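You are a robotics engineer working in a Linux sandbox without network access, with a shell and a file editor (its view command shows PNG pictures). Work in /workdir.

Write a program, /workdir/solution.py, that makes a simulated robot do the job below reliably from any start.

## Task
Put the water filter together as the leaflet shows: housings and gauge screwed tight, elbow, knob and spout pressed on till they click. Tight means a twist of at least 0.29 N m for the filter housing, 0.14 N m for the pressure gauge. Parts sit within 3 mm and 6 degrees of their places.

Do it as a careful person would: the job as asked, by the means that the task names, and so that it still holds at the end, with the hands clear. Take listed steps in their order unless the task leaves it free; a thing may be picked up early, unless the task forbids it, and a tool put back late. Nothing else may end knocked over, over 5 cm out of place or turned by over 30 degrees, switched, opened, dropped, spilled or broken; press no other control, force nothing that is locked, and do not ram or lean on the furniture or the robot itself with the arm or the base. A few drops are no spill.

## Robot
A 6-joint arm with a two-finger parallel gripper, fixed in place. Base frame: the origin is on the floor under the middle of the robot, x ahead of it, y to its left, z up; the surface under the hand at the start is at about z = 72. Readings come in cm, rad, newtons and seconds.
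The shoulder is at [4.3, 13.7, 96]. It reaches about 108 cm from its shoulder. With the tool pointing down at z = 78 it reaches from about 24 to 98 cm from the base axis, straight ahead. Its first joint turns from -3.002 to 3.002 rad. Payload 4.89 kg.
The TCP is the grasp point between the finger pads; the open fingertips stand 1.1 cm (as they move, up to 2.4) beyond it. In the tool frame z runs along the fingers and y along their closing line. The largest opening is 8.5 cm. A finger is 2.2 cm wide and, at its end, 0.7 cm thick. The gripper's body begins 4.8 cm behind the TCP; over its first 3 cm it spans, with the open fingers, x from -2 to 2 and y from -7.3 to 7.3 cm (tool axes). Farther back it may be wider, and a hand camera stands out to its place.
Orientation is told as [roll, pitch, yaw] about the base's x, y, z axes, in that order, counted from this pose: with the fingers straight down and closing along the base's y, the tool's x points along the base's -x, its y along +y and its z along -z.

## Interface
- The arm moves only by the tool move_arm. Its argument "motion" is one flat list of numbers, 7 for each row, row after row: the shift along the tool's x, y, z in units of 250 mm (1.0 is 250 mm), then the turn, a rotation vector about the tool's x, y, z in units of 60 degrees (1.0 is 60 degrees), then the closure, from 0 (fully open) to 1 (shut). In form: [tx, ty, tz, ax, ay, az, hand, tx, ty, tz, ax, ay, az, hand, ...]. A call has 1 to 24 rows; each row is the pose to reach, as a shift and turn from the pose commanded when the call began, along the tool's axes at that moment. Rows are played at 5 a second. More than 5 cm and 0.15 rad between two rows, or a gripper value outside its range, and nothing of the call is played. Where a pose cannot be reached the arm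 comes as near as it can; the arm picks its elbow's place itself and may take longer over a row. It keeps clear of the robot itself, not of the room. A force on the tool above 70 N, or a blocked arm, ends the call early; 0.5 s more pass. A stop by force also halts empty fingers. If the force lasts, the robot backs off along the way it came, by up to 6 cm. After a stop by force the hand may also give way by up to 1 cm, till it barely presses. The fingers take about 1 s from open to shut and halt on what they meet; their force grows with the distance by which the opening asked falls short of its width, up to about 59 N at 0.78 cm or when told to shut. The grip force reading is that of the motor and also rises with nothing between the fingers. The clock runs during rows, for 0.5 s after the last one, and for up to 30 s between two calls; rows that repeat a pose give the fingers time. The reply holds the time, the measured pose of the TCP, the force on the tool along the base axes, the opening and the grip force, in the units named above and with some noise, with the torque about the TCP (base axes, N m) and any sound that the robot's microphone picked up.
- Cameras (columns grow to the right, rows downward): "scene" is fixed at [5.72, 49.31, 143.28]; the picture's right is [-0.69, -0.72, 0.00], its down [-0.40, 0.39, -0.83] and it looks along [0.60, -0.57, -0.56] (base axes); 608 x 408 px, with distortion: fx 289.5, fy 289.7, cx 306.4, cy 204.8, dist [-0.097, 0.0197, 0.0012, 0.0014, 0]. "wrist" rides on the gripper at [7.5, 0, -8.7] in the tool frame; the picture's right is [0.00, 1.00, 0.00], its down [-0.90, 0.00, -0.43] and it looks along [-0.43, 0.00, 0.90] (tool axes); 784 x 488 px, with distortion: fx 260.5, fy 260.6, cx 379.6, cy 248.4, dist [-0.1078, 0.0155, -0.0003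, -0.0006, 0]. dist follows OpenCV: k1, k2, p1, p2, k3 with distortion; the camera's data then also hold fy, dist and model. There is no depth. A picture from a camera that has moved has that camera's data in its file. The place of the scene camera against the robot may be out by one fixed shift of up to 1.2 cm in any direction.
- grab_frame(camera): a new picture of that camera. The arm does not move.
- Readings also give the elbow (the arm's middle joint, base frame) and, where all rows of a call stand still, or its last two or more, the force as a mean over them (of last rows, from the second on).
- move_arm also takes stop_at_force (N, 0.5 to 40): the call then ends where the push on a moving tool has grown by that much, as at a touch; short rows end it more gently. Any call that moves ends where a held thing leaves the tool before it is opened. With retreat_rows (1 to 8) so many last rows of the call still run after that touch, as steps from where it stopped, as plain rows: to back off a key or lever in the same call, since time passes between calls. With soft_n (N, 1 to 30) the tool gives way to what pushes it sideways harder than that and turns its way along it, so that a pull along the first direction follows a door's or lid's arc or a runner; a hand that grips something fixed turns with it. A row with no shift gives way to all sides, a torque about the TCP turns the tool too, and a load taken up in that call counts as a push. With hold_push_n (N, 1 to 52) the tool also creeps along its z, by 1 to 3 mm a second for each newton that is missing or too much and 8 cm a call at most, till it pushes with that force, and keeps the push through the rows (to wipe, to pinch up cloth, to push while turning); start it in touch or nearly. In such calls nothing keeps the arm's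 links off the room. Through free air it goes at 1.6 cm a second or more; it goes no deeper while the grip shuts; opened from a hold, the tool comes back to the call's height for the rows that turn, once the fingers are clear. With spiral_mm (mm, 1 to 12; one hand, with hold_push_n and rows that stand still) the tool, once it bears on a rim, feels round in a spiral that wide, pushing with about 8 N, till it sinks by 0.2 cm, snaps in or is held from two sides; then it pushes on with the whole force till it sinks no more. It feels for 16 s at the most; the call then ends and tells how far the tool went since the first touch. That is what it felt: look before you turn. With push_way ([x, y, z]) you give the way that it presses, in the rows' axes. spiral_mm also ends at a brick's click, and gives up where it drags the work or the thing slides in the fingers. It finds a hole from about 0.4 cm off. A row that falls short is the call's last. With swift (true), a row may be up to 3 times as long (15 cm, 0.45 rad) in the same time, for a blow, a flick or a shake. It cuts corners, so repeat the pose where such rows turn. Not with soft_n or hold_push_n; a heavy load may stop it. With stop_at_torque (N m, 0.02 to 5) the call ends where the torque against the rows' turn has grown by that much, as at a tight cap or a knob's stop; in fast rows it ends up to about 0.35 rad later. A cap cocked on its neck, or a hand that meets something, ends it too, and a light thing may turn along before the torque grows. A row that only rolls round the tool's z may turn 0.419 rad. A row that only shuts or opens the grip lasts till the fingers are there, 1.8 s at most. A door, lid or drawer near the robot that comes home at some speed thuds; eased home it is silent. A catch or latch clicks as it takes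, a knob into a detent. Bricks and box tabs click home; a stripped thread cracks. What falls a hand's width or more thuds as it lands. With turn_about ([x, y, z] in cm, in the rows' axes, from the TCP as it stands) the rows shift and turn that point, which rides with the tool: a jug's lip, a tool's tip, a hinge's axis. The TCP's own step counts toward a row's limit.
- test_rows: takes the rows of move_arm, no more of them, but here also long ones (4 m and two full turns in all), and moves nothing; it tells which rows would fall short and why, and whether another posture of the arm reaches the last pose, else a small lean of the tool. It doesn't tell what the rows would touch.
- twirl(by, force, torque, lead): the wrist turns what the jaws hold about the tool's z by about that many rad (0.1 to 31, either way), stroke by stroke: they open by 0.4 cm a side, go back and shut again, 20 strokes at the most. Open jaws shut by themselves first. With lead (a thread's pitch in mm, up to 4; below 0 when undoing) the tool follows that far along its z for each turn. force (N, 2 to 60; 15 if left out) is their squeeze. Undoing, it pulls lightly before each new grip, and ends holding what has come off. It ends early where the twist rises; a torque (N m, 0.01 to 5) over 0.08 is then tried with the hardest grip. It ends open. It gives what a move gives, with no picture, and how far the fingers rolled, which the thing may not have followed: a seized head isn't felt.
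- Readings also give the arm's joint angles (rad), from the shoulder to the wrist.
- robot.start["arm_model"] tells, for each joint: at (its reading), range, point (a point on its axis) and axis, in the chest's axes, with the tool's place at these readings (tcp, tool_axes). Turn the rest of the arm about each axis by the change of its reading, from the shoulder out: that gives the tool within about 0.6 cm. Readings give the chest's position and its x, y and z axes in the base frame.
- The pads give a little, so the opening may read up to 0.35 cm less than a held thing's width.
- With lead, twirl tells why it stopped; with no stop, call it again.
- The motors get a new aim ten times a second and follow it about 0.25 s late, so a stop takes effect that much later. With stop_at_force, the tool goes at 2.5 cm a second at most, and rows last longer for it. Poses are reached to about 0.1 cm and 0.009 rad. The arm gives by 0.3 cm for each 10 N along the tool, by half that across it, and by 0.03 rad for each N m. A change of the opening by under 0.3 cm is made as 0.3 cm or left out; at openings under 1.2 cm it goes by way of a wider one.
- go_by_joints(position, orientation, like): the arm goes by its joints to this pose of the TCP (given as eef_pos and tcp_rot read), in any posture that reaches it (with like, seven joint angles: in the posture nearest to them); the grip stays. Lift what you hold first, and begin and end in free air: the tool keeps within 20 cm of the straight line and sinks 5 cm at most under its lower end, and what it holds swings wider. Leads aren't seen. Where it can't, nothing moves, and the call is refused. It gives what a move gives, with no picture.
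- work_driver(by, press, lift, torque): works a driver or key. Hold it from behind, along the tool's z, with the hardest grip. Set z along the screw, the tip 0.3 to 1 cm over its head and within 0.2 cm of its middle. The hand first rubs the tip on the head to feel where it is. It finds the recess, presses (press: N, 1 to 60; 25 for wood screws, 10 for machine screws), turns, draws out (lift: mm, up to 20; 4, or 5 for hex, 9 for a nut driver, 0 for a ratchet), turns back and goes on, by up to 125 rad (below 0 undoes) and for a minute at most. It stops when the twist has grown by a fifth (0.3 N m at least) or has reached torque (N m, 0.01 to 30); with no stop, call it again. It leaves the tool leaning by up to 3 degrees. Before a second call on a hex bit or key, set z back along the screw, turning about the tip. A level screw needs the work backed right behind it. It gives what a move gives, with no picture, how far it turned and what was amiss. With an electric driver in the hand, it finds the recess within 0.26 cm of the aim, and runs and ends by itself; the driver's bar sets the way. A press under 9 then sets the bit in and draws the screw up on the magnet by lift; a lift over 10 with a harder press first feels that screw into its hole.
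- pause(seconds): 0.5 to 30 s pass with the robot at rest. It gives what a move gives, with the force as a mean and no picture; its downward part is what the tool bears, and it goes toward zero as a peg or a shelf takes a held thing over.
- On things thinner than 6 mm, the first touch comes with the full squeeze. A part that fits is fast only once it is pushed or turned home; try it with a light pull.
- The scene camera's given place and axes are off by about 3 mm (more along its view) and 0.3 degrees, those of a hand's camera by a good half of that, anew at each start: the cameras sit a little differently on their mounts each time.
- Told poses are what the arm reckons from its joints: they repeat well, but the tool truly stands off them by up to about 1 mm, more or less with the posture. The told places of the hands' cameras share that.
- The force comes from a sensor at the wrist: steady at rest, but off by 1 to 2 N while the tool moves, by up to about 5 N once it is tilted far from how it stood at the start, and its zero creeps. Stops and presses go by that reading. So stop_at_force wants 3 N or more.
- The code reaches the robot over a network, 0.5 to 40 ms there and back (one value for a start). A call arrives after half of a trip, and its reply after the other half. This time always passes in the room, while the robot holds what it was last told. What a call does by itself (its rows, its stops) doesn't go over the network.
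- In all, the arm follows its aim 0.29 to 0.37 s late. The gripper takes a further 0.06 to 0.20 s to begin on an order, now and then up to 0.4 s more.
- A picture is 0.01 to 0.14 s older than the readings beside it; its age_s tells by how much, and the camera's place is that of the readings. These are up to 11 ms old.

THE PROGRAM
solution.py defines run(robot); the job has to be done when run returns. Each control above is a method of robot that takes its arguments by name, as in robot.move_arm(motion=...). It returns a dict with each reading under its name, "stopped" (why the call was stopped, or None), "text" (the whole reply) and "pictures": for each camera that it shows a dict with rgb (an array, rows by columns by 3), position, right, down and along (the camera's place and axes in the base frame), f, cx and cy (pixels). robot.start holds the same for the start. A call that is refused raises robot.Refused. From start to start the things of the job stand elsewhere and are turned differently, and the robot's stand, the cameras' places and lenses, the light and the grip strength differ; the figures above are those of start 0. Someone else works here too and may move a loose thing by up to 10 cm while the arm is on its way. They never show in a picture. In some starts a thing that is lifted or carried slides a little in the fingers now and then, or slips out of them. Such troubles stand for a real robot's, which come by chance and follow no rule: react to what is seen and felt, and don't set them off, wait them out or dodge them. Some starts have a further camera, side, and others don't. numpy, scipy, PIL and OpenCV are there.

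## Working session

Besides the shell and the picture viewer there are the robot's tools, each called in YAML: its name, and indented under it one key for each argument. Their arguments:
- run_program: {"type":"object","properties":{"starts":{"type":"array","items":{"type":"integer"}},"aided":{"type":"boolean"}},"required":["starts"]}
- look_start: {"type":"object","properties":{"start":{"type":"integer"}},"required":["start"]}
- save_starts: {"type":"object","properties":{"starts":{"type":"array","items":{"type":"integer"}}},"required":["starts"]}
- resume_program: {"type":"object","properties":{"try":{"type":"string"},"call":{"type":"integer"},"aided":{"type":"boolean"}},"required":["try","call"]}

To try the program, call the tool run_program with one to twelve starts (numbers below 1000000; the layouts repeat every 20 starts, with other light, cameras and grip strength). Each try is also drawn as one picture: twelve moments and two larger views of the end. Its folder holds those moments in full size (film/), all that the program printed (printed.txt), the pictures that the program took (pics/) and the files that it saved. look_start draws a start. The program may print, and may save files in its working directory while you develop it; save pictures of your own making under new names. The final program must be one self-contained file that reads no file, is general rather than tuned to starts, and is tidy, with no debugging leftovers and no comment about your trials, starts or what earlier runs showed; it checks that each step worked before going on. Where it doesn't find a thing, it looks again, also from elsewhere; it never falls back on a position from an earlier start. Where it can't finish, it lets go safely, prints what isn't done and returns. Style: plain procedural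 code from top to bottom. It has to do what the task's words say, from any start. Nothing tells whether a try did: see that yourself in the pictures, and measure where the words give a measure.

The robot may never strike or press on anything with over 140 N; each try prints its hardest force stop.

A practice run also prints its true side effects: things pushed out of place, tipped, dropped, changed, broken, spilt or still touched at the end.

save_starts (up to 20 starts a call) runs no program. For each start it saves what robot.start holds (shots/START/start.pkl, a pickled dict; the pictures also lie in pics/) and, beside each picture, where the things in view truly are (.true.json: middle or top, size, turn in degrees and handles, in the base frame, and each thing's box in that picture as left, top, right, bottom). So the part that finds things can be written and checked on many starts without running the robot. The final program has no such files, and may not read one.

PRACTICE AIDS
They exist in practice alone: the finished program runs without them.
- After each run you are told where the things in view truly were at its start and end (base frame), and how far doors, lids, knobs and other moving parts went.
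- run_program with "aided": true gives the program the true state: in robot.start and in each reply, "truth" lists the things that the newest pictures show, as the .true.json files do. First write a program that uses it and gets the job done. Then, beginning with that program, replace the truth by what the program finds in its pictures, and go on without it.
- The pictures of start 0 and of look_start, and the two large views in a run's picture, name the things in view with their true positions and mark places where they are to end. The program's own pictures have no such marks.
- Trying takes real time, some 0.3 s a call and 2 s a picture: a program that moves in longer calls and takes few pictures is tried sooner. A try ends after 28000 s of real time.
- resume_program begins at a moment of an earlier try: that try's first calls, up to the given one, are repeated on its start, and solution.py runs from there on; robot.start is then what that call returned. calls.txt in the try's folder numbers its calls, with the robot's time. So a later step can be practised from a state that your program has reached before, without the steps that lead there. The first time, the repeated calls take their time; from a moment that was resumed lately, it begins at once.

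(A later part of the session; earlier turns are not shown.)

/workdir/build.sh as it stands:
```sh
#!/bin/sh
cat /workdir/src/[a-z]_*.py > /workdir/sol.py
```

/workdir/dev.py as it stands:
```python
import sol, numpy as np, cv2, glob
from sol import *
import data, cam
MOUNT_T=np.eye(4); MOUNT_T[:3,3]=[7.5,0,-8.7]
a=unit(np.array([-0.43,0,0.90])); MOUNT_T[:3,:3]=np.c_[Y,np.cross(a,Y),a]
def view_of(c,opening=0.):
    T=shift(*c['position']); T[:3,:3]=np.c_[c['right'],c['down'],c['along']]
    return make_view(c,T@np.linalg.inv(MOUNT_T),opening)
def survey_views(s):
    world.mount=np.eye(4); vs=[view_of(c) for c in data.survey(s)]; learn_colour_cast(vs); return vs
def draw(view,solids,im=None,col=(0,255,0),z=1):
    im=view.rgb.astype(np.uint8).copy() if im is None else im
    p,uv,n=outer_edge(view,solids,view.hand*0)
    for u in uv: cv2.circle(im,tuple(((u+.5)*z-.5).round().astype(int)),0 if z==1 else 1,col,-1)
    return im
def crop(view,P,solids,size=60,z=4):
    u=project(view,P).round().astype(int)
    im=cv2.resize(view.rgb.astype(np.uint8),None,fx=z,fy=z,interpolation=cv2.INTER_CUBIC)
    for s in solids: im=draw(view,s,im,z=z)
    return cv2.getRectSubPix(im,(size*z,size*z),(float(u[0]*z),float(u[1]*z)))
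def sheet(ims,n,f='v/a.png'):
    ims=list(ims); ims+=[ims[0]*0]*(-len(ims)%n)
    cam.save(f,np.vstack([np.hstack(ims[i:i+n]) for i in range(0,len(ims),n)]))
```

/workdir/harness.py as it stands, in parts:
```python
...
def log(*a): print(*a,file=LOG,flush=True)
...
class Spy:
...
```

```bash
cd /workdir && cat src/g_* src/h_*
```

```text
# ---------------------------------------------------------------- grasping

MOST_TILT = 57 * DEG
APPROACH, LIFT = 5.0, 3.0
LEANS = np.array([0, 12, -12, 24, -24, 35, -35, 45, -45, 55, -55]) * DEG
YAWS = np.arange(24) * 15 * DEG


def handle(point, width, squeeze, tube_axis=None, closing=None, cost=0.0, depth=1.1, slack=1.3):
    """A place to grip: across a tube from any side, or along one closing line. depth counts from the fingertips."""
    return SimpleNamespace(point=np.array(point, float), width=width, grip=max(width - squeeze, 0), opening=width + slack,
                           tube_axis=tube_axis, closing=closing, cost=cost, depth=depth)


HANDLES = {
    "seal": [handle(out * 2.53 + 0.25 * Z, 0.8, 0.8, closing=out, depth=0.17, slack=1.0) for out in circle(16)],
    "housing": [handle(height * Z, 5.6, 0.6, Z, cost=cost)
                for height, cost in ((11.3, 0.2), (9.3, 0), (3.6, 0.3), (1.6, 0.4))],
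    "gauge": [handle(2.4 * Z, 4.0, 0.45, Z)],
    "knob": [handle(1.3 * Z, 3.0, 0.9, Z)],
    "elbow": [handle((0.65, 0, 2.4), 3.3, 0.9, closing=X), handle(1.8 * Z, 2.0, 0.9, closing=Y, cost=3.0)]
             + [handle((0.65, 0, height), 3.3, 0.9, closing=X, cost=1.5, slack=0.7) for height in (1.7, 2.4, 3.0)]
             + [handle((side, 0, 1.6), 3.2, 0.9, closing=Z, cost=1.5 + abs(side), slack=0.8) for side in (-0.6, 0, 0.7)],
    "spout": [handle(1.6 * Z, 2.2, 0.9, Z), handle(10.4 * Z, 1.0, 1.0, closing=Y, cost=0.1)]
             + [handle(height * Z, 1.0, 1.0, Z, cost=1.0) for height in (4.8, 7.5)]
             + [handle((a + b) / 2, 1.0, 1.0, unit(b - a), cost=2.0) for a, b in zip(HOOK[1::2], HOOK[2::2])],
    **{kind: [handle(8.4 * Z, 3.9, 0.4, Z), handle(7.0 * Z, 3.9, 0.4, Z, cost=0.2)] for kind in CARTRIDGES},
}


def awkwardness(poses):
    joints, tilt = posture(poses), np.arccos(np.clip(-poses[:, 2, 2], -1, 1))
    cost = 0.8 * tilt ** 2 + 0.06 * abs(joints.roll) + ramp(abs(joints.roll), 2.4, 3.0) + ramp(-joints.bend, -0.6, -0.3)
    return np.where(joints.reachable & (tilt < MOST_TILT), cost, np.inf)


def grasps(part):
    """All ways to hold the part where it is, the handiest first."""
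    found = []
    for hold in HANDLES[part.kind]:
        if hold.closing is None:
            axis = part.pose[:3, :3] @ hold.tube_axis
            level = unit(np.cross(axis, Z if abs(axis[2]) < 0.97 else world.base[:3, 0]))
            closings = [turn(angle * axis)[:3, :3] @ level for angle in YAWS]
        else:
            closings = [sign * part.pose[:3, :3] @ hold.closing for sign in (1, -1)]
        for closing, lean in product(closings, LEANS[:1] if part.kind == "seal" else LEANS):
            if abs(closing[2]) < 0.7:
                along = turn(lean * closing)[:3, :3] @ unit(closing * closing[2] - Z)
                pose = shift(*apply(part.pose, hold.point) + (hold.depth - tip_depth(hold.width)) * along)
                pose[:3, :3] = np.transpose([np.cross(closing, along), closing, along])
                up = unit(Z - closing * closing[2])
                found += [SimpleNamespace(hold=hold, pose=shift(*rise * up) @ pose, cost=hold.cost + rise + closing[2] ** 2)
                          for rise in ((0,) if part.kind == "seal" else (0, 0.25, 0.5, 0.75))]
    for grasp, cost in zip(found, awkwardness(np.array([grasp.pose for grasp in found])) if found else []):
        grasp.cost += cost
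        grasp.relative = np.linalg.inv(part.pose) @ grasp.pose
    return sorted((grasp for grasp in found if grasp.cost < np.inf), key=lambda grasp: grasp.cost)


def crampedness(pose, hold, lift, solids):
    """Cost of the open hand's way along its fingers to this pose, and of the closed hand's way straight up from it."""
    opened, closed = moving_spheres(hold.opening), moving_spheres(hold.width)
    if min(clearance(pose[None], spheres, floors())[0] for spheres in (opened, closed)) < 0.04:
        return np.inf
    gap = clearance(np.array([pose @ shift(z=-back) for back in np.linspace(0, APPROACH, 4)]), opened, solids).min()
    if gap > 0.2:
        gap = min(gap, clearance(np.array([shift(z=up) @ pose for up in np.linspace(0, lift, 4)]), closed, solids).min())
    return 3 * max(1.3 - gap, 0) ** 2 if gap > 0.2 else np.inf


def plan(part, goals, lift=LIFT, most_lean=np.pi):
    """The best grasp that is clear both where the part is and at one of the goal poses, with that goal; or None."""
    solids, own = obstacles(but=part), solids_of([part])
    shape = outline_points(SHAPES[part.kind])
    goals = np.array([goal for goal in goals if distance(apply(goal, shape) + 0.3 * Z, solids, 1.0).min() > 0.1]).reshape(-1, 4, 4)
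    best_cost, best = np.inf, None
    for grasp in grasps(part) if len(goals) else []:
        if grasp.cost > best_cost - 0.1:
            break
        lean = np.arccos(np.clip(-grasp.relative[2, 2], -1, 1))
        costs = awkwardness(goals @ grasp.relative) + (3 * lean if most_lean < np.pi else 0) + grasp.cost
        if lean > most_lean or costs.min() > best_cost - 0.1:
            continue
        way = np.array([grasp.pose @ shift(z=-back) for back in (0, 1.5, 3)])
        if clearance(way, moving_spheres(grasp.hold.opening), own).min() < 0.15:
            continue
        costs += crampedness(grasp.pose, grasp.hold, LIFT, solids)
        for index in np.argsort(costs):
            if not costs[index] < best_cost - 0.1:
                break
            cost = costs[index] + crampedness(goals[index] @ grasp.relative, grasp.hold, lift, solids)
            if cost < best_cost:
                best_cost, best = cost, (grasp, goals[index])
    return best


def back_away(length=APPROACH):
    move(arm.pose @ shift(z=-length))


def pick(part, grasp, views):
    set_opening(grasp.hold.opening)
    view, planned = look_from(grasp.pose @ shift(z=-APPROACH)), part.pose
    if not still_there(part, views, view):
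        raise Setback(f"the {part.kind} has moved")
    pose = part.pose @ grasp.relative
    if part.kind not in KEYED:
        swing = Rotation.align_vectors([part.pose[:3, 2]], [planned[:3, 2]])[0].as_rotvec()
        part.pose = about(centre(part), swing) @ shift(*centre(part) - apply(planned, middle(part.kind))) @ planned
        pose = part.pose @ grasp.relative
    settle(pose @ shift(z=-APPROACH))
    zero, extra = upward_force(), 0.35 if part.kind == "seal" else 0.0
    if feel(pose @ shift(z=-1.0), 5.0, 0.5) or feel(pose @ shift(z=extra), 3.5, 0.15):
        if apply(np.linalg.inv(pose), arm.pose[:3, 3])[2] < -0.4:
            back_away()
            raise Setback(f"the fingers met something on their way to the {part.kind}")
    ease_off(zero, 0.5)
    set_opening(grasp.hold.grip)
    if not (holding() and abs(arm.reply["gripper_width"] - grasp.hold.width) < 0.5):
        set_opening(grasp.hold.opening)
        back_away()
        raise Setback(f"the {part.kind} was not gripped")
    part.grip, part.hold = np.linalg.inv(arm.measured) @ part.pose, grasp.hold
    part.grip[1, 3] -= apply(part.grip, grasp.hold.point)[1]
    arm.held = part
    part.seen_grip, part.seen_support = grip_seen(look(), part.grip, 1.0)
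    move(shift(z=LIFT) @ arm.pose, 1.5)


def grip_seen(view, guess, reach):
    """Where the picture has the held part in the tool frame, and how surely; it moves only in the plane of the pads."""
    spread = np.array([0.3, 0.003, 0.3, 0.001, 0.06, 0.001]) * reach
    pose, support = fit_shape(CUES[arm.held.kind], view.tool @ guess, [view], [view.hand], spread, reach, view.tool[:3, :3])
    return np.linalg.inv(view.tool) @ pose, support


def check_grip(view):
    """Takes account of how far the held part has slid since the last picture of it."""
    part = arm.held
    _, unmoved = grip_seen(view, part.seen_grip, 0.05)
    seen, support = grip_seen(view, part.seen_grip, 1.0)
    if support > 1.6 * unmoved + 0.05:
        part.grip, part.seen_grip = seen @ np.linalg.inv(part.seen_grip) @ part.grip, seen


def holding_at(pose):
    """The tool pose that puts the held part at this pose."""
    return pose @ np.linalg.inv(arm.held.grip)


def let_go(opening=None):
    part, arm.held = arm.held, None
    part.pose = arm.measured @ part.grip
    set_opening(opening or part.hold.opening)
    back_away()


def set_down(goal):
    """Stands or lays the held part on the table."""
    check_grip(look_from(holding_at(shift(z=LIFT) @ goal)))
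    settle(holding_at(shift(z=LIFT) @ goal))
    if not feel(holding_at(shift(z=0.8) @ goal), 4.0, 0.5):
        feel(holding_at(shift(z=-1.5) @ goal), 3.0, 0.1)
    let_go()


def drag_clear(part):
    """Presses the fingertips on a low part and drags it a little way toward more room. Tells whether it could."""
    points, solids = outline_points(solids_of([part])), obstacles(but=part) + floors()[-1:]
    body = outline_points(solids_of([part])[:1])
    spot = np.r_[body[:, :2].mean(0), body[:, 2].max()]
    way = max(circle(16) * 2.5, key=lambda way: sum(distance(points + share * way, solids).min() for share in (0.3, 0.6, 1)))
    poses = np.array([tool_pose(spot, spin, lean) @ shift(z=-tip_depth(0))
                      for spin in YAWS for lean in [0 * X, *circle(8) * 20 * DEG]])
    gaps = np.minimum(*(clearance(shift(*offset) @ poses, moving_spheres(0), solids) for offset in (0.2 * Z, way + 0.2 * Z)))
    costs = np.where(gaps > 0.3, awkwardness(poses) + 1 / np.maximum(gaps, 0.3), np.inf)
    if costs.min() == np.inf or spot[2] > TABLE + 7:
        return False
    pose = poses[costs.argmin()]
    travel(shift(z=APPROACH) @ pose)
    set_opening(0)
    feel(shift(z=-0.6) @ pose, 4.0, 0.2)
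    feel(shift(*way - 0.1 * Z) @ arm.pose, 12.0, 0.3)
    move(shift(z=APPROACH) @ arm.pose)
    part.pose = shift(*way) @ part.pose
    return True


def free_places(part):
    """A few places on the bare table with room around them, near the middle of the arm's range."""
    points = grid(np.arange(48, world.high[0] - 12, 2), np.arange(world.low[1] + 18, world.high[1] - 12, 2), [TABLE])
    points = points.reshape(-1, 3)
    room = distance(points + 0.3 * Z, obstacles(but=part) + floors()[1:], 11.0)
    rating = np.where(room > 5, room - 0.4 * np.linalg.norm(points - (60, 5, TABLE), axis=1), -99)
    places = []
    while len(places) < 4 and rating.max() > -99:
        places.append(points[rating.argmax()])
        rating[np.linalg.norm(points - places[-1], axis=1) < 7] = -99
    return places


def table_poses(part, rests, yaws):
    return [shift(*place) @ resting(part.kind, rest, yaw) for place, rest, yaw in product(free_places(part), rests, yaws)]


# ---------------------------------------------------------------- fitting the parts

# Heights of a part's mouth: where it first meets the base or what is on it, and where it comes to rest.
ENTRY = {"seal": SPIGOT_TOP, "housing": 87.6, **dict.fromkeys(CARTRIDGES, SPIGOT_TOP), **dict.fromkeys(PORTS, STUD_TOP)}
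LANDING = {"seal": 77.1, "housing": 76.9, "gauge": 76.5, "knob": 75.95, "elbow": 75.95, "spout": 75.95,
           **dict.fromkeys(CARTRIDGES, 77.05)}
HOVER = 1.2
THREADS = {"housing": SimpleNamespace(pitch=0.3, torque=0.48, notch=1 * DEG, width=5.6, height=11.6, lean=0.0),
           "gauge": SimpleNamespace(pitch=0.175, torque=0.24, notch=3 * DEG, width=4.0, height=2.6, lean=20 * DEG)}


def seat_pose(step, height, yaw=0.0):
    return world.base @ shift(z=height - step.home[2, 3]) @ step.home @ turn(yaw * Z)


def mouth_height():
    return (arm.measured @ arm.held.grip)[2, 3]


def at_height(height):
    """The present tool pose, raised or lowered to put the held part's mouth at this height."""
    return shift(z=height - (arm.pose @ arm.held.grip)[2, 3]) @ arm.pose


def bring_over(step, yaw):
    """Carries the held part to just over its seat and lines it up by what the camera sees there."""
    height = ENTRY[step.kind] + HOVER
    view = look_from(holding_at(seat_pose(step, height, yaw)))
    check_grip(view)
    settle(holding_at(seat_pose(step, height, yaw)))


def aim_mouth(place):
    """Brings the held part's mouth to this place, as closely as the arm's play allows."""
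    for gain in (1.0, 0.6, 0.5):
        miss = place - (arm.measured @ arm.held.grip)[:3, 3]
        if np.linalg.norm(miss * (1, 1, 0.3)) < 0.07:
            return
        move(shift(*miss * (gain * 0.7, gain * 0.7, gain)) @ arm.pose)


def slide_on(step, rest):
    """Lowers the held part to the given height; where it catches on the way, it tries a little to each side."""
    entry = ENTRY[step.kind]
    for offset in [0 * X, *circle(6) * 0.16, *circle(10) * 0.32]:
        aim_mouth(seat_pose(step, entry + 0.35)[:3, 3] + offset)
        caught = feel(at_height(max(entry - 0.6, rest)), 3.5, 0.12)
        if not caught and entry - rest > 1.5:
            caught = feel(at_height(rest + 0.6), 4.0, 0.5)
        if not caught:
            feel(at_height(rest - 0.3), 3.5, 0.1)
        if mouth_height() < rest + min(0.4, (entry - rest) * 0.6):
            return
        move(at_height(entry + 0.35))
    raise Setback(f"the {step.kind} does not go onto its seat")


def fit_seal(step):
    """Hangs the seal over its neck and pushes it down with the open fingers, which also feel where it ends."""
    feel(at_height(LANDING["seal"] - 0.4), 3.0, 0.15)
    let_go(1.4)
    set_opening(4.9)
    seated, good = seat_pose(step, BASE_TOP + 0.48 + tip_depth(4.9))[:3, 3], 0
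    for spin in (0, 90, 45, -45):
        travel(tool_pose(seated + 3.5 * Z, spin * DEG))
        feel(tool_pose(seated - 0.45 * Z, spin * DEG), 7.0, 0.25)
        good = good + 1 if abs(arm.measured[2, 3] - seated[2]) < 0.25 else 0
        back_away(3.5)
        if good == 2:
            return
    raise Setback("the seal is not on its seat")


def fit_cartridge(step):
    slide_on(step, LANDING[step.kind])
    let_go()


def press_home(step):
    zero = upward_force()
    slide_on(step, LANDING[step.kind])
    arm.heard = ""
    for _ in range(30):
        if arm.heard or upward_force() - zero > 50:
            break
        move(shift(z=-0.12) @ arm.pose)
    ease_off(zero, 4)
    if not arm.heard:
        raise Setback(f"the {step.kind} does not click")
    let_go()


def twist():
    return arm.reply["moment"][2]


def on_thread(step, spin, turned):
    """The tool pose that holds a threaded part once it has been turned this far; it may lean away from the housings."""
    thread = THREADS[step.kind]
    mouth = max(LANDING[step.kind] - thread.pitch * turned / (2 * np.pi), step.home[2, 3])
    pose = tool_pose(seat_pose(step, mouth + thread.height)[:3, 3], spin, apply(turn(spin * Z), -thread.lean * Y))
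    return pose @ shift(z=1.1 - tip_depth(thread.width))


def free_sweep(step):
    """The widest range of spins, up to nearly half a turn, in which the hand has room around the seated part."""
    spins = heading(world.base) + np.arange(-170, 171, 2) * DEG
    poses = np.array([on_thread(step, spin, np.inf) for spin in spins])
    width = THREADS[step.kind].width
    gaps = np.minimum(*(clearance(poses, moving_spheres(opening), obstacles()) for opening in (width, width + 0.7)))
    ranges = [(first, last) for first in range(len(spins)) for last in range(first + 5, min(first + 81, len(spins)))
              if gaps[first:last + 1].min() > 0.6]
    if not ranges:
        raise Setback(f"there is no room to turn the {step.kind}")
    first, last = max(ranges, key=lambda ends: ends[1] - ends[0] - 0.01 * abs(sum(ends) - len(spins)))
    return spins[first], spins[last]


def stroke(step, start, end, slow=False, **limits):
    """Swings the hand between two states, each a spin and an angle that the part has been turned."""
    pace = ROW_TURN if slow or THREADS[step.kind].lean else ROW_ROLL
    states = np.linspace(start, end, int(abs(end[0] - start[0]) / pace) + 2)
    return play([on_thread(step, *state) for state in states], **limits)


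def loosen_grip(thread):
    """Opens the fingers and returns what the twist reads with nothing held."""
    set_opening(thread.width + 0.7)
    play([arm.pose] * 3)
    return twist()


def screw_home(step):
    """Runs the part down its thread in long strokes, then tightens it notch by notch while reading the twist."""
    thread = THREADS[step.kind]
    full = (LANDING[step.kind] - step.home[2, 3]) / thread.pitch * 2 * np.pi
    low, high = free_sweep(step)
    slide_on(step, LANDING[step.kind])
    play([about(seat_pose(step, 0)[:3, 3], -6 * DEG * Z) @ arm.pose])
    arm.held = None
    set_opening(thread.width + 0.7)
    settle(on_thread(step, high, 0))
    spin, turned, snug_until, zero, tight = high, 0.0, 0.0, None, False
    while not tight and turned < 1.5 * full:
        if spin < low + thread.notch:
            set_opening(thread.width + 0.7)
            stroke(step, (spin, turned), (high, turned))
            spin, zero = high, None
        if turned < snug_until:
            zero = loosen_grip(thread) if zero is None else zero
            set_opening(thread.width - 0.9)
            angle = thread.notch
            stroke(step, (spin, turned), (spin - angle, turned + angle))
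            resisting, tight = twist() - zero > 0.08, twist() - zero > thread.torque
        else:
            set_opening(thread.width - 0.45)
            free = full - 40 * DEG - turned
            angle, near_end, zero = min(spin - low, max(free, 30 * DEG)), free < 20 * DEG, None
            resisting = not stroke(step, (spin, turned), (spin - angle, turned + angle), near_end,
                                   stop_at_torque=0.12 if near_end else 0.3)
            if resisting:
                angle = (spin - lean_and_spin(arm.pose)[1] + 0.3) % (2 * np.pi) - 0.3
        spin, turned = spin - angle, turned + angle
        snug_until = turned + 12 * DEG if resisting else snug_until
    set_opening(thread.width + 0.7)
    back_away()
    if not tight or turned < full - np.pi / 2:
        raise Setback(f"the {step.kind} did not run down its thread")
    return turned
```

```bash
cd /workdir && cat src/i_* harness.py ed.py L off.py solution.py
```

```text
# ---------------------------------------------------------------- the job

MOST_SETBACKS = 5
SPOUT_PARKED = 76.3
REST_PLACE = (58, 10, 108)


def seat_plan(part, step):
    """A grasp with which the part can go straight onto its seat, or None."""
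    height = LANDING[step.kind] if step.kind != "seal" else ENTRY["seal"] + HOVER
    goals = [seat_pose(step, height, yaw) for yaw in ([0.0] if step.kind in KEYED else YAWS)]
    most_lean = np.pi if step.kind in ("knob", "elbow", "spout") else 14 * DEG
    return plan(part, goals, ENTRY[step.kind] + HOVER - height, most_lean)


def moving_plan(part):
    """A grasp with which the part can go to a free place just as it rests now, or None."""
    return plan(part, table_poses(part, [shift(*-part.pose[:3, 3]) @ part.pose], YAWS[::2]))


def staging_plan(part, step):
    """A grasp and a goal that make the part easier to take: upright if that can be done at once, else lying."""
    if part.kind == "spout":
        upright = [seat_pose(step, SPOUT_PARKED, yaw) for yaw in YAWS]
    else:
        upright = table_poses(part, [UPRIGHT], heading(world.base @ step.home) + np.arange(-135, 136, 15) * DEG)
    return plan(part, upright) or plan(part, table_poses(part, [LYING, LYING.T], (0, np.pi))) or moving_plan(part)


def yaw_on_seat(step, goal):
    return heading(np.linalg.inv(world.base @ step.home) @ goal)


def restage(part, step, views):
    """Moves the part to where it is easier to take; the spout can only stand on its stud. Tells whether it could."""
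    found = staging_plan(part, step)
    if found:
        grasp, goal = found
        pick(part, grasp, views)
        if part.kind == "spout" and goal[2, 2] > 0.9:
            bring_over(step, yaw_on_seat(step, goal))
            slide_on(step, SPOUT_PARKED + 0.25)
            let_go()
        else:
            set_down(goal)
    return bool(found)


def make_room(part):
    """Moves the nearest neighbour out of the part's way, if that is what hinders a grasp. Tells whether it did."""
    everything, points = world.parts, spread_points(part)
    near = [other for other in everything if other is not part and distance(points, solids_of([other])).min() < 10]
    world.parts = [other for other in everything if not any(other is neighbour for neighbour in near)]
    hindered = near and moving_plan(part)
    world.parts = everything
    for other in sorted(near, key=lambda other: distance(points, solids_of([other])).min()) if hindered else []:
        if moving_plan(other):
            views = inspect(other)
            found = moving_plan(other)
            if found:
                pick(other, found[0], views)
                set_down(found[1])
                return True
    return False


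def fetch(step, attempt):
    """Gets a part for the step into the hand, held so that it can go straight on. Returns its turn on the seat."""
    parts = [part for part in world.parts if part.kind == step.kind]
    if not parts:
        raise Setback(f"no {step.kind} is to be seen")
    if len(parts) > 1:
        parts.sort(key=lambda part: 0 if seat_plan(part, step) else 1 if staging_plan(part, step) else 2)
    part = parts[attempt // 2 % len(parts)]
    for _ in range(6):
        views = inspect(part)
        found = seat_plan(part, step)
        if found:
            pick(part, found[0], views)
            return yaw_on_seat(step, found[1])
        if not (restage(part, step, views) or make_room(part) or drag_clear(part)):
            raise Setback(f"the {step.kind} cannot be gripped")
    raise Setback(f"the {step.kind} cannot be brought upright")


def do_step(step, attempt):
    bring_over(step, fetch(step, attempt))
    world.parts = [part for part in world.parts if part is not arm.held]
    if step.kind == "seal":
        fit_seal(step)
    elif step.kind in CARTRIDGES:
        fit_cartridge(step)
    elif step.kind in THREADS:
        screw_home(step)
    else:
        press_home(step)
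    world.done.append(step)


def begin(robot):
    vars(world).update(base=shift(500), trays=[], leaflet=[], parts=[], done=[], mount=np.eye(4),
                       low=np.array([0, -200]), high=np.array([200, 200]))
    vars(arm).update(robot=robot, held=None, heard="", opening=min(robot.start["gripper_width"], FULL_OPENING))
    note(robot.start)
    arm.pose = arm.measured
    arm.camera_seat = np.linalg.inv(arm.pose) @ told_pose(robot.grab_frame(camera="wrist")["pictures"]["wrist"])


def withdraw():
    """Rises clear of everything; a part that is still in the hand goes back to where it was taken from."""
    if holding() and not arm.held:
        set_opening(min(arm.reply["gripper_width"] + 0.8, FULL_OPENING))
    ways = leg(arm.pose, shift(z=max(100 - arm.pose[2, 3], 0)) @ arm.pose, 2.0)
    play(ways[np.cumprod(posture(ways).reachable) > 0])
    if arm.held:
        set_down(arm.held.pose)


def run(robot):
    begin(robot)
    setbacks = 0
    while len(world.done) < len(STEPS) and setbacks < MOST_SETBACKS:
        try:
            if setbacks or not world.done:
                withdraw()
                survey()
            do_step(STEPS[len(world.done)], setbacks)
            setbacks = 0
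        except (Setback, robot.Refused) as trouble:
            print(f"Step {len(world.done) + 1}: {trouble}")
            setbacks += 1
    try:
        withdraw()
        travel(tool_pose(REST_PLACE))
    except (Setback, robot.Refused) as trouble:
        print(f"While clearing the hand: {trouble}")
    missing = [step.kind for step in STEPS[len(world.done):]]
    print("Not fitted: " + ", ".join(missing) if missing else "The water filter is put together.")
"""dev only: logging wrappers round sol.py"""
import sys,os,time,pickle,traceback,copy
sys.path.insert(0,'/workdir')
import numpy as np, sol
from sol import *
LOG=open('log.txt','w'); N={'calls':0,'pics':0}; TRUTH={}
def log(*a): print(*a,file=LOG,flush=True)
f2=lambda v:'['+' '.join('%.2f'%x for x in np.ravel(v))+']'
NAME={'seal':'seal','housing':'filter housing','gauge':'gauge','knob':'knob','elbow':'elbow','spout':'spout','sediment':'sediment','carbon':'carbon','softener':'softener'}
CAM=[]
class Spy:
    def __init__(s,r): s.r=r; s.start=r.start; s.Refused=r.Refused; s.rec=[]
    def __getattr__(s,n):
        def call(**kw):
            rep=getattr(s.r,n)(**kw); N['calls']+=1
            if n=='grab_frame': N['pics']+=1; CAM[:]=[rep['pictures']['wrist']]
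            if 'truth' in rep: TRUTH['now']=rep['truth']
            if n=='move_arm':
                k={a:b for a,b in kw.items() if a!='motion'}
                log('    #%d'%N['calls'],len(kw['motion'])//7,k or '',f2(rep['eef_pos']),'r',f2(np.degrees(rep['tcp_rot'])),'F',f2(rep['contact_force']),'M',f2(rep['moment']),'w',rep['gripper_width'],rep['finger_force'],(rep['stopped'] or '')[:60],rep.get('heard',''))
            return rep
        return call
def true_of(kind,c):
    T=[t for t in TRUTH.get('now',[]) if NAME.get(kind,kind) in t['name']]
    return min(T,key=lambda t:np.linalg.norm(np.array(t['centre'])-c)) if T else None
def cmp(kind,pose):
    c=apply(pose,middle(kind)); t=true_of(kind,c)
    s='%s c%s tilt %.1f head %.1f'%(kind,f2(c),np.degrees(np.arccos(np.clip(pose[2,2],-1,1))),np.degrees(heading(pose)))
    if t: s+=' ERR%s ttilt %.1f tyaw %.1f'%(f2(c-t['centre']),t['tilt'],t['yaw'])
    return s
SNAP=[]
def slim(v): 
    return dict(n=v.n,tool=v.tool,opening=v.opening)
def snap(tag,**kw):
    w={k:v for k,v in vars(world).items() if k!='sample_view'}
    SNAP.append(dict(tag=tag,call=N['calls'],world=copy.deepcopy(w),held=copy.deepcopy(arm.held),truth=TRUTH.get('now'),arm=(arm.pose,arm.opening),**copy.deepcopy(kw)))
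    pickle.dump(SNAP,open('snap.pk','wb'))
def wrap_fn(name,before=None,after=None):
    f=getattr(sol,name)
    def g(*a,**k):
        if before: before(*a,**k)
        t=time.process_time(); r=f(*a,**k)
        if after: after(r,time.process_time()-t,*a,**k)
        return r
    setattr(sol,name,g)
VIEWS=[]
def a_look(v,t):
    v.n=N['pics']; v.opening=arm.reply['gripper_width']; v.truth=TRUTH.get('now'); VIEWS.append(dict(slim(v),truth=v.truth,call=N['calls'])); pickle.dump(VIEWS,open('views.pk','wb')); log('    pic',v.n)
wrap_fn('look',after=a_look)
def a_survey(r,t):
    b=true_of('filter base',world.base[:3,3])
    log('SURVEY %.0fs'%t,'base',f2(world.base[:2,3]),'%.2f'%np.degrees(heading(world.base)),b and (b['centre'],b['yaw']),'mount',f2(world.mount[:3,3]),f2(np.degrees(Rotation.from_matrix(world.mount[:3,:3]).as_rotvec())))
    log('  ',' '.join('%s%.2f'%(p.kind[:4],p.merit) for p in world.parts)); snap('survey')
wrap_fn('survey',after=a_survey)
def a_insp(r,t,p): log('INSPECT %.0fs'%t,cmp(p.kind,p.pose),'merit %.2f sup %.2f agr %.2f'%(p.merit,p.support,p.score),[v.n for v in r]); snap('inspect',part=p,views=[v.n for v in r])
wrap_fn('inspect',after=a_insp)
def a_plan(r,t,p,*a,**k):
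    if not r: log('PLAN none %.1fs'%t); return
    g,goal=r; tl=lambda P:'tilt %.0f spin %.0f'%(np.degrees(np.arccos(np.clip(-P[2,2],-1,1))),np.degrees(lean_and_spin(P)[1]))
    log('PLAN %.1fs'%t,'hold',f2(g.hold.point),'cost %.2f'%g.cost,tl(g.pose),'->',f2(goal[:3,3]),tl(goal@g.relative))
wrap_fn('plan',after=a_plan)
def a_still(r,t,p,views,view): log('HOVER',r,cmp(p.kind,p.pose),'sup %.2f'%p.support,view.n); snap('hover',part=p,views=[v.n for v in views+[view]])
wrap_fn('still_there',after=a_still)
def b_grip(view): N['grip']=arm.held.grip; N['seen']=arm.held.seen_grip; snap('grip',views=[view.n])
def a_seen(r,t,view,guess,reach):
    r,sup=r; p=arm.held; d=r@np.linalg.inv(guess)
    log('  SEEN',view.n,reach,'sup %.2f'%sup,'d',f2(apply(r,middle(p.kind))-apply(guess,middle(p.kind))),'rot %.1f'%np.degrees(Rotation.from_matrix(d[:3,:3]).as_rotvec())[1])
    if guess is p.grip: snap('ref',views=[view.n]); log('REF',cmp(p.kind,view.tool@guess))
wrap_fn('grip_seen',after=a_seen)
def a_grip(r,t,view):
    p=arm.held
    log('GRIP',view.n,'kept' if p.grip is N['grip'] else 'CHANGED from '+cmp(p.kind,view.tool@N['grip'])+' to',cmp(p.kind,view.tool@p.grip))
wrap_fn('check_grip',b_grip,a_grip)
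def b_step(step,*a): log('STEP',len(world.done),step.kind,'call',N['calls'],'cpu %.0f'%time.process_time()); snap('step')
wrap_fn('do_step',b_step)
def a_play(r,t,poses,**k):
    log('    #   e',f2(arm.measured[:3,3]-poses[-1][:3,3]),f2(np.degrees(Rotation.from_matrix(arm.measured[:3,:3]@poses[-1][:3,:3].T).as_rotvec())))
wrap_fn('play',after=a_play)
wrap_fn('mouth_evidence',after=lambda r,t,*a:log('MOUTH %.3f'%r))
def b_with(): log('WITHDRAW call',N['calls'],'held',arm.held and arm.held.kind)
wrap_fn('withdraw',b_with)
def _print(*a): log('PRINT',*a); print(*a)
sol.print=_print
wrap_fn('screw_home',after=lambda r,t,*a:log('TURNED %.0f'%np.degrees(r)))
def restore(folder,call):
    S=[s for s in pickle.load(open(folder+'/snap.pk','rb')) if s['call']<=call][-1]
    vars(world).update(S['world']); world.done=STEPS[:len(world.done)]; arm.pose,arm.opening=S['arm']
    N['calls']=call+1; v=sol.look(); world.sample_view=sol.make_view(dict(CAM[0]),v.tool,0.)
def sub(f,a,b,n=1):
    f='/workdir/'+(f if '.' in f else 'src/'+{'a':'a_geometry','b':'b_arm','c':'c_vision','d':'d_find','e':'e_move','f':'f_look','g':'g_grasp','h':'h_fit','i':'i_run'}[f]+'.py')
    s=open(f).read(); assert s.count(a)>=1,(f,a); assert n is None or s.count(a)==n,(f,a,s.count(a)); open(f,'w').write(s.replace(a,b))
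def between(f,a,b,new):
    f='/workdir/'+(f if '.' in f else 'src/'+{'a':'a_geometry','b':'b_arm','c':'c_vision','d':'d_find','e':'e_move','f':'f_look','g':'g_grasp','h':'h_fit','i':'i_run'}[f]+'.py')
    s=open(f).read(); i=s.index(a); j=s.index(b,i) if b else len(s); open(f,'w').write(s[:i]+new+s[j:])
#!/bin/sh
# L [runprefix] : log without move lines
d=$(ls -d /workdir/runs/${1:-}* | tail -1); echo $d; grep -v '^    [#p]' $d/log.txt
"""offline access to a run"""
import sol, numpy as np, cv2, glob, pickle, cam, sys, copy, time
from sol import *
from dev import crop, sheet, draw
f2=lambda v:'['+' '.join('%.2f'%x for x in np.ravel(v))+']'
class Run:
    def __init__(s,pre):
        s.d=sorted(glob.glob('/workdir/runs/'+pre+'*'))[-1]; s.snaps=pickle.load(open(s.d+'/snap.pk','rb')); s.V={v['n']:v for v in pickle.load(open(s.d+'/views.pk','rb'))}
        s.files=sorted(f for f in glob.glob(s.d+'/pics/*wrist.png') if not f.split('/')[-1].startswith('000'))
    def view(s,n):
        v=s.V[n]; r=make_view(cam.load(s.files[n-1]),v['tool'],v['opening']); r.n=n; r.truth=v['truth']; return r
    def load(s,snap):
        vars(world).update(copy.deepcopy(snap['world'])); arm.held=None; arm.pose,arm.opening=snap['arm']; arm.reply={'gripper_width':arm.opening}
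        part=snap.get('part') or snap['held']
        if part is not None:
            same=[p for p in world.parts if p.kind==part.kind]
            part=min(same,key=lambda p:abs(p.pose-part.pose).sum()) if same else part
            if snap['held'] is not None: arm.held=part
        return part,[s.view(n) for n in snap.get('views',[])]
    def tagged(s,tag,kind=None): return [x for x in s.snaps if x['tag']==tag and (kind is None or (x.get('part') or x['held']).kind==kind)]
import sys; sys.path.insert(0,'/workdir')
from harness import *
def run(robot):
    try:
        sol.begin(Spy(robot)); restore('/workdir/runs/026_start2',742)
        for step in STEPS[len(world.done):]: sol.do_step(step,0)
    except Exception as e:
        log(traceback.format_exc()[-600:]); print(repr(e))
    print(N['calls'],N['pics'],time.process_time())
```

```bash
cd /workdir && ./build.sh && cat > solution.py <<'EOF'
import sys; sys.path.insert(0,'/workdir')
from harness import *
def run(robot):
    t0=time.time()
    try:
        sol.run(Spy(robot))
    except Exception as e:
        log(traceback.format_exc()[-1500:]); print(repr(e))
    print(N['calls'],N['pics'],'cpu',time.process_time(),'wall',t0,time.time())
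EOF
cp solution.py devfull.py
```

```text
(no output)
```

run_program:
  starts: [0,1,3]
  aided: true

```text
start 0: the program ran to its end; ended at 1942 s after 1285 calls; force stops 0; side effects: none; picture: runs/028_start0/film.png
truly, at the start (base frame, cm): filter base middle [81.6, 14.9, 75.4], turned -91.0 degrees; housing seal middle [68.0, 49.6, 73.6], turned -87.0 degrees; sediment cartridge middle [78.5, -8.3, 77.8], turned -18.0 degrees; housing seal middle [68.4, 42.5, 73.6], turned -87.0 degrees; carbon cartridge middle [72.8, -20.7, 77.8], turned -150.0 degrees; housing seal middle [68.7, 35.4, 73.6], turned -87.0 degrees; softener cartridge middle [67.9, 21.3, 77.2], turned 59.0 degrees; filter housing middle [56.4, 21.3, 74.8], turned -161.0 degrees; filter housing middle [76.4, 42.9, 79.0], turned -87.0 degrees; filter housing middle [77.6, 50.5, 75.4], turned -108.0 degrees; inlet elbow middle [67.2, 12.4, 72.9], turned 160.0 degrees; pressure gauge middle [87.6, -20.6, 73.6], turned 65.0 degrees; valve knob middle [67.4, -7.6, 73.7], turned -1.0 degrees; swan spout middle [78.8, -30.9, 72.8], turned 174.0 degrees
truly, at the end (base frame, cm): filter base middle [81.4, 14.8, 75.4], turned -91.0 degrees; housing seal middle [84.0, 6.0, 75.7], turned -92.0 degrees; sediment cartridge middle [84.4, 23.6, 82.3], turned 11.0 degrees; housing seal middle [84.2, 14.8, 75.7], turned -149.0 degrees; carbon cartridge middle [84.1, 14.8, 82.3], turned -122.0 degrees; housing seal middle [84.4, 23.6, 75.7], turned -150.0 degrees; softener cartridge middle [84.0, 6.1, 82.3], turned 43.0 degrees; filter housing middle [84.2, 14.8, 82.4], turned -169.0 degrees; filter housing middle [84.4, 23.6, 82.4], turned -93.0 degrees; filter housing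 middle [84.0, 6.0, 82.4], turned 132.0 degrees; inlet elbow middle [67.2, 12.4, 72.9], turned 160.0 degrees; pressure gauge middle [77.1, 19.3, 77.5], turned -73.0 degrees; valve knob middle [67.7, -9.0, 74.2], turned 7.0 degrees; swan spout middle [78.8, -30.9, 72.8], turned 174.0 degrees
Step 11: the knob does not click
Step 11: the knob does not click
Step 11: the knob does not click
Step 11: the knob does not go onto its seat
Step 11: the knob does not click
Not fitted: knob, elbow, spout
1285 195 cpu 169.511839172 wall 1798908744.992511 1798911327.892885

start 1: the program ran to its end; ended at 1798 s after 1202 calls; force stops 0; side effects: none; picture: runs/028_start1/film.png
truly, at the start (base frame, cm): filter base middle [86.3, 11.8, 75.4], turned -88.0 degrees; housing seal middle [74.2, 49.5, 73.6], turned -90.0 degrees; sediment cartridge middle [85.1, -21.9, 77.8], turned 136.0 degrees; housing seal middle [74.2, 42.4, 73.6], turned -90.0 degrees; carbon cartridge middle [87.4, -32.5, 77.2], turned 150.0 degrees; housing seal middle [74.2, 35.3, 73.6], turned -90.0 degrees; softener cartridge middle [70.5, 13.2, 77.2], turned -7.0 degrees; filter housing middle [89.8, 42.8, 75.4], turned 84.0 degrees; filter housing middle [82.2, 42.4, 79.0], turned -90.0 degrees; filter housing middle [56.1, 22.2, 74.8], turned 90.0 degrees; inlet elbow middle [74.3, 19.9, 72.9], turned -14.0 degrees; pressure gauge middle [80.9, -8.4, 74.3], turned 38.0 degrees; valve knob middle [76.1, -20.7, 73.7], turned -112.0 degrees; swan spout middle [94.9, -18.7, 73.4], turned -132.0 degrees
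truly, at the end (base frame, cm): filter base middle [86.3, 11.8, 75.4], turned -89.0 degrees; housing seal middle [89.3, 3.1, 75.7], turned -103.0 degrees; sediment cartridge middle [88.9, 20.6, 82.3], turned 168.0 degrees; housing seal middle [89.0, 11.9, 75.7], turned -135.0 degrees; carbon cartridge middle [89.1, 11.8, 82.3], turned -118.0 degrees; housing seal middle [89.0, 20.6, 75.7], turned -134.0 degrees; softener cartridge middle [89.3, 3.1, 82.3], turned -21.0 degrees; filter housing middle [89.3, 3.1, 82.4], turned -11.0 degrees; filter housing middle [88.9, 20.7, 82.4], turned -105.0 degrees; filter housing middle [89.1, 11.9, 82.4], turned -30.0 degrees; inlet elbow middle [81.6, 23.5, 77.4], turned -89.0 degrees; pressure gauge middle [81.8, 16.1, 77.5], turned -22.0 degrees; valve knob middle [82.0, 7.3, 76.9], turned -67.0 degrees; swan spout middle [79.7, 0.3, 82.7], turned -86.0 degrees
Step 11: the knob does not go onto its seat
Step 13: the spout does not go onto its seat
Step 13: the spout does not click
The water filter is put together.
1202 184 cpu 143.209828128 wall 1798908744.9768157 1798911153.734255

start 3: the program ran to its end; ended at 581 s after 310 calls; force stops 0; side effects: none; picture: runs/028_start3/film.png
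truly, at the start (base frame, cm): filter base middle [72.2, -1.6, 75.4], turned -90.0 degrees; housing seal middle [57.6, 34.4, 73.6], turned -86.0 degrees; sediment cartridge middle [68.5, -30.5, 77.8], turned 91.0 degrees; housing seal middle [58.0, 27.3, 73.6], turned -86.0 degrees; carbon cartridge middle [72.9, -45.3, 77.2], turned -85.0 degrees; housing seal middle [58.5, 20.1, 73.6], turned -86.0 degrees; softener cartridge middle [59.2, -3.2, 77.2], turned 165.0 degrees; filter housing middle [68.4, 33.1, 75.4], turned -95.0 degrees; filter housing middle [66.0, 27.8, 79.0], turned -86.0 degrees; filter housing middle [70.5, 20.6, 79.0], turned -86.0 degrees; pressure gauge middle [43.4, 4.2, 73.7], turned -73.0 degrees; valve knob middle [68.8, -22.1, 73.7], turned -9.0 degrees; swan spout middle [63.5, -46.0, 73.6], turned 60.0 degrees; leaflet middle [89.8, 6.3, 85.3], turned -90.0 degrees; draining tray middle [62.5, 27.6, 72.7], turned -86.0 degrees
truly, at the end (base frame, cm): filter base middle [72.2, -1.6, 75.4], turned -90.0 degrees; housing seal middle [75.0, -1.6, 76.2], turned -102.0 degrees; sediment cartridge middle [68.5, -30.5, 77.8], turned 91.0 degrees; housing seal middle [75.0, -1.6, 75.7], turned -72.0 degrees; carbon cartridge middle [72.9, -45.3, 77.2], turned -85.0 degrees; housing seal middle [75.1, 7.2, 75.7], turned -160.0 degrees; softener cartridge middle [59.2, -3.2, 77.2], turned 165.0 degrees; filter housing middle [68.4, 33.1, 75.4], turned -96.0 degrees; filter housing middle [66.0, 27.8, 79.0], turned -86.0 degrees; filter housing middle [70.5, 20.6, 79.0], turned -86.0 degrees; inlet elbow middle [93.9, -23.1, 72.9], turned -122.0 degrees; pressure gauge middle [43.4, 4.2, 73.7], turned -73.0 degrees; valve knob middle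 [68.8, -22.1, 73.7], turned -9.0 degrees; swan spout middle [63.5, -46.0, 73.6], turned 60.0 degrees; draining tray middle [62.5, 27.6, 72.7], turned -86.0 degrees; leaflet middle [89.8, 6.3, 85.3], turned -90.0 degrees
Step 2: the seal is not on its seat
Step 2: the seal is not on its seat
Step 2: no seal is to be seen
Step 2: no seal is to be seen
Step 2: no seal is to be seen
Not fitted: seal, seal, sediment, carbon, softener, housing, housing, housing, gauge, knob, elbow, spout
310 94 cpu 179.565061997 wall 1798908744.991223 1798909391.9749272
```

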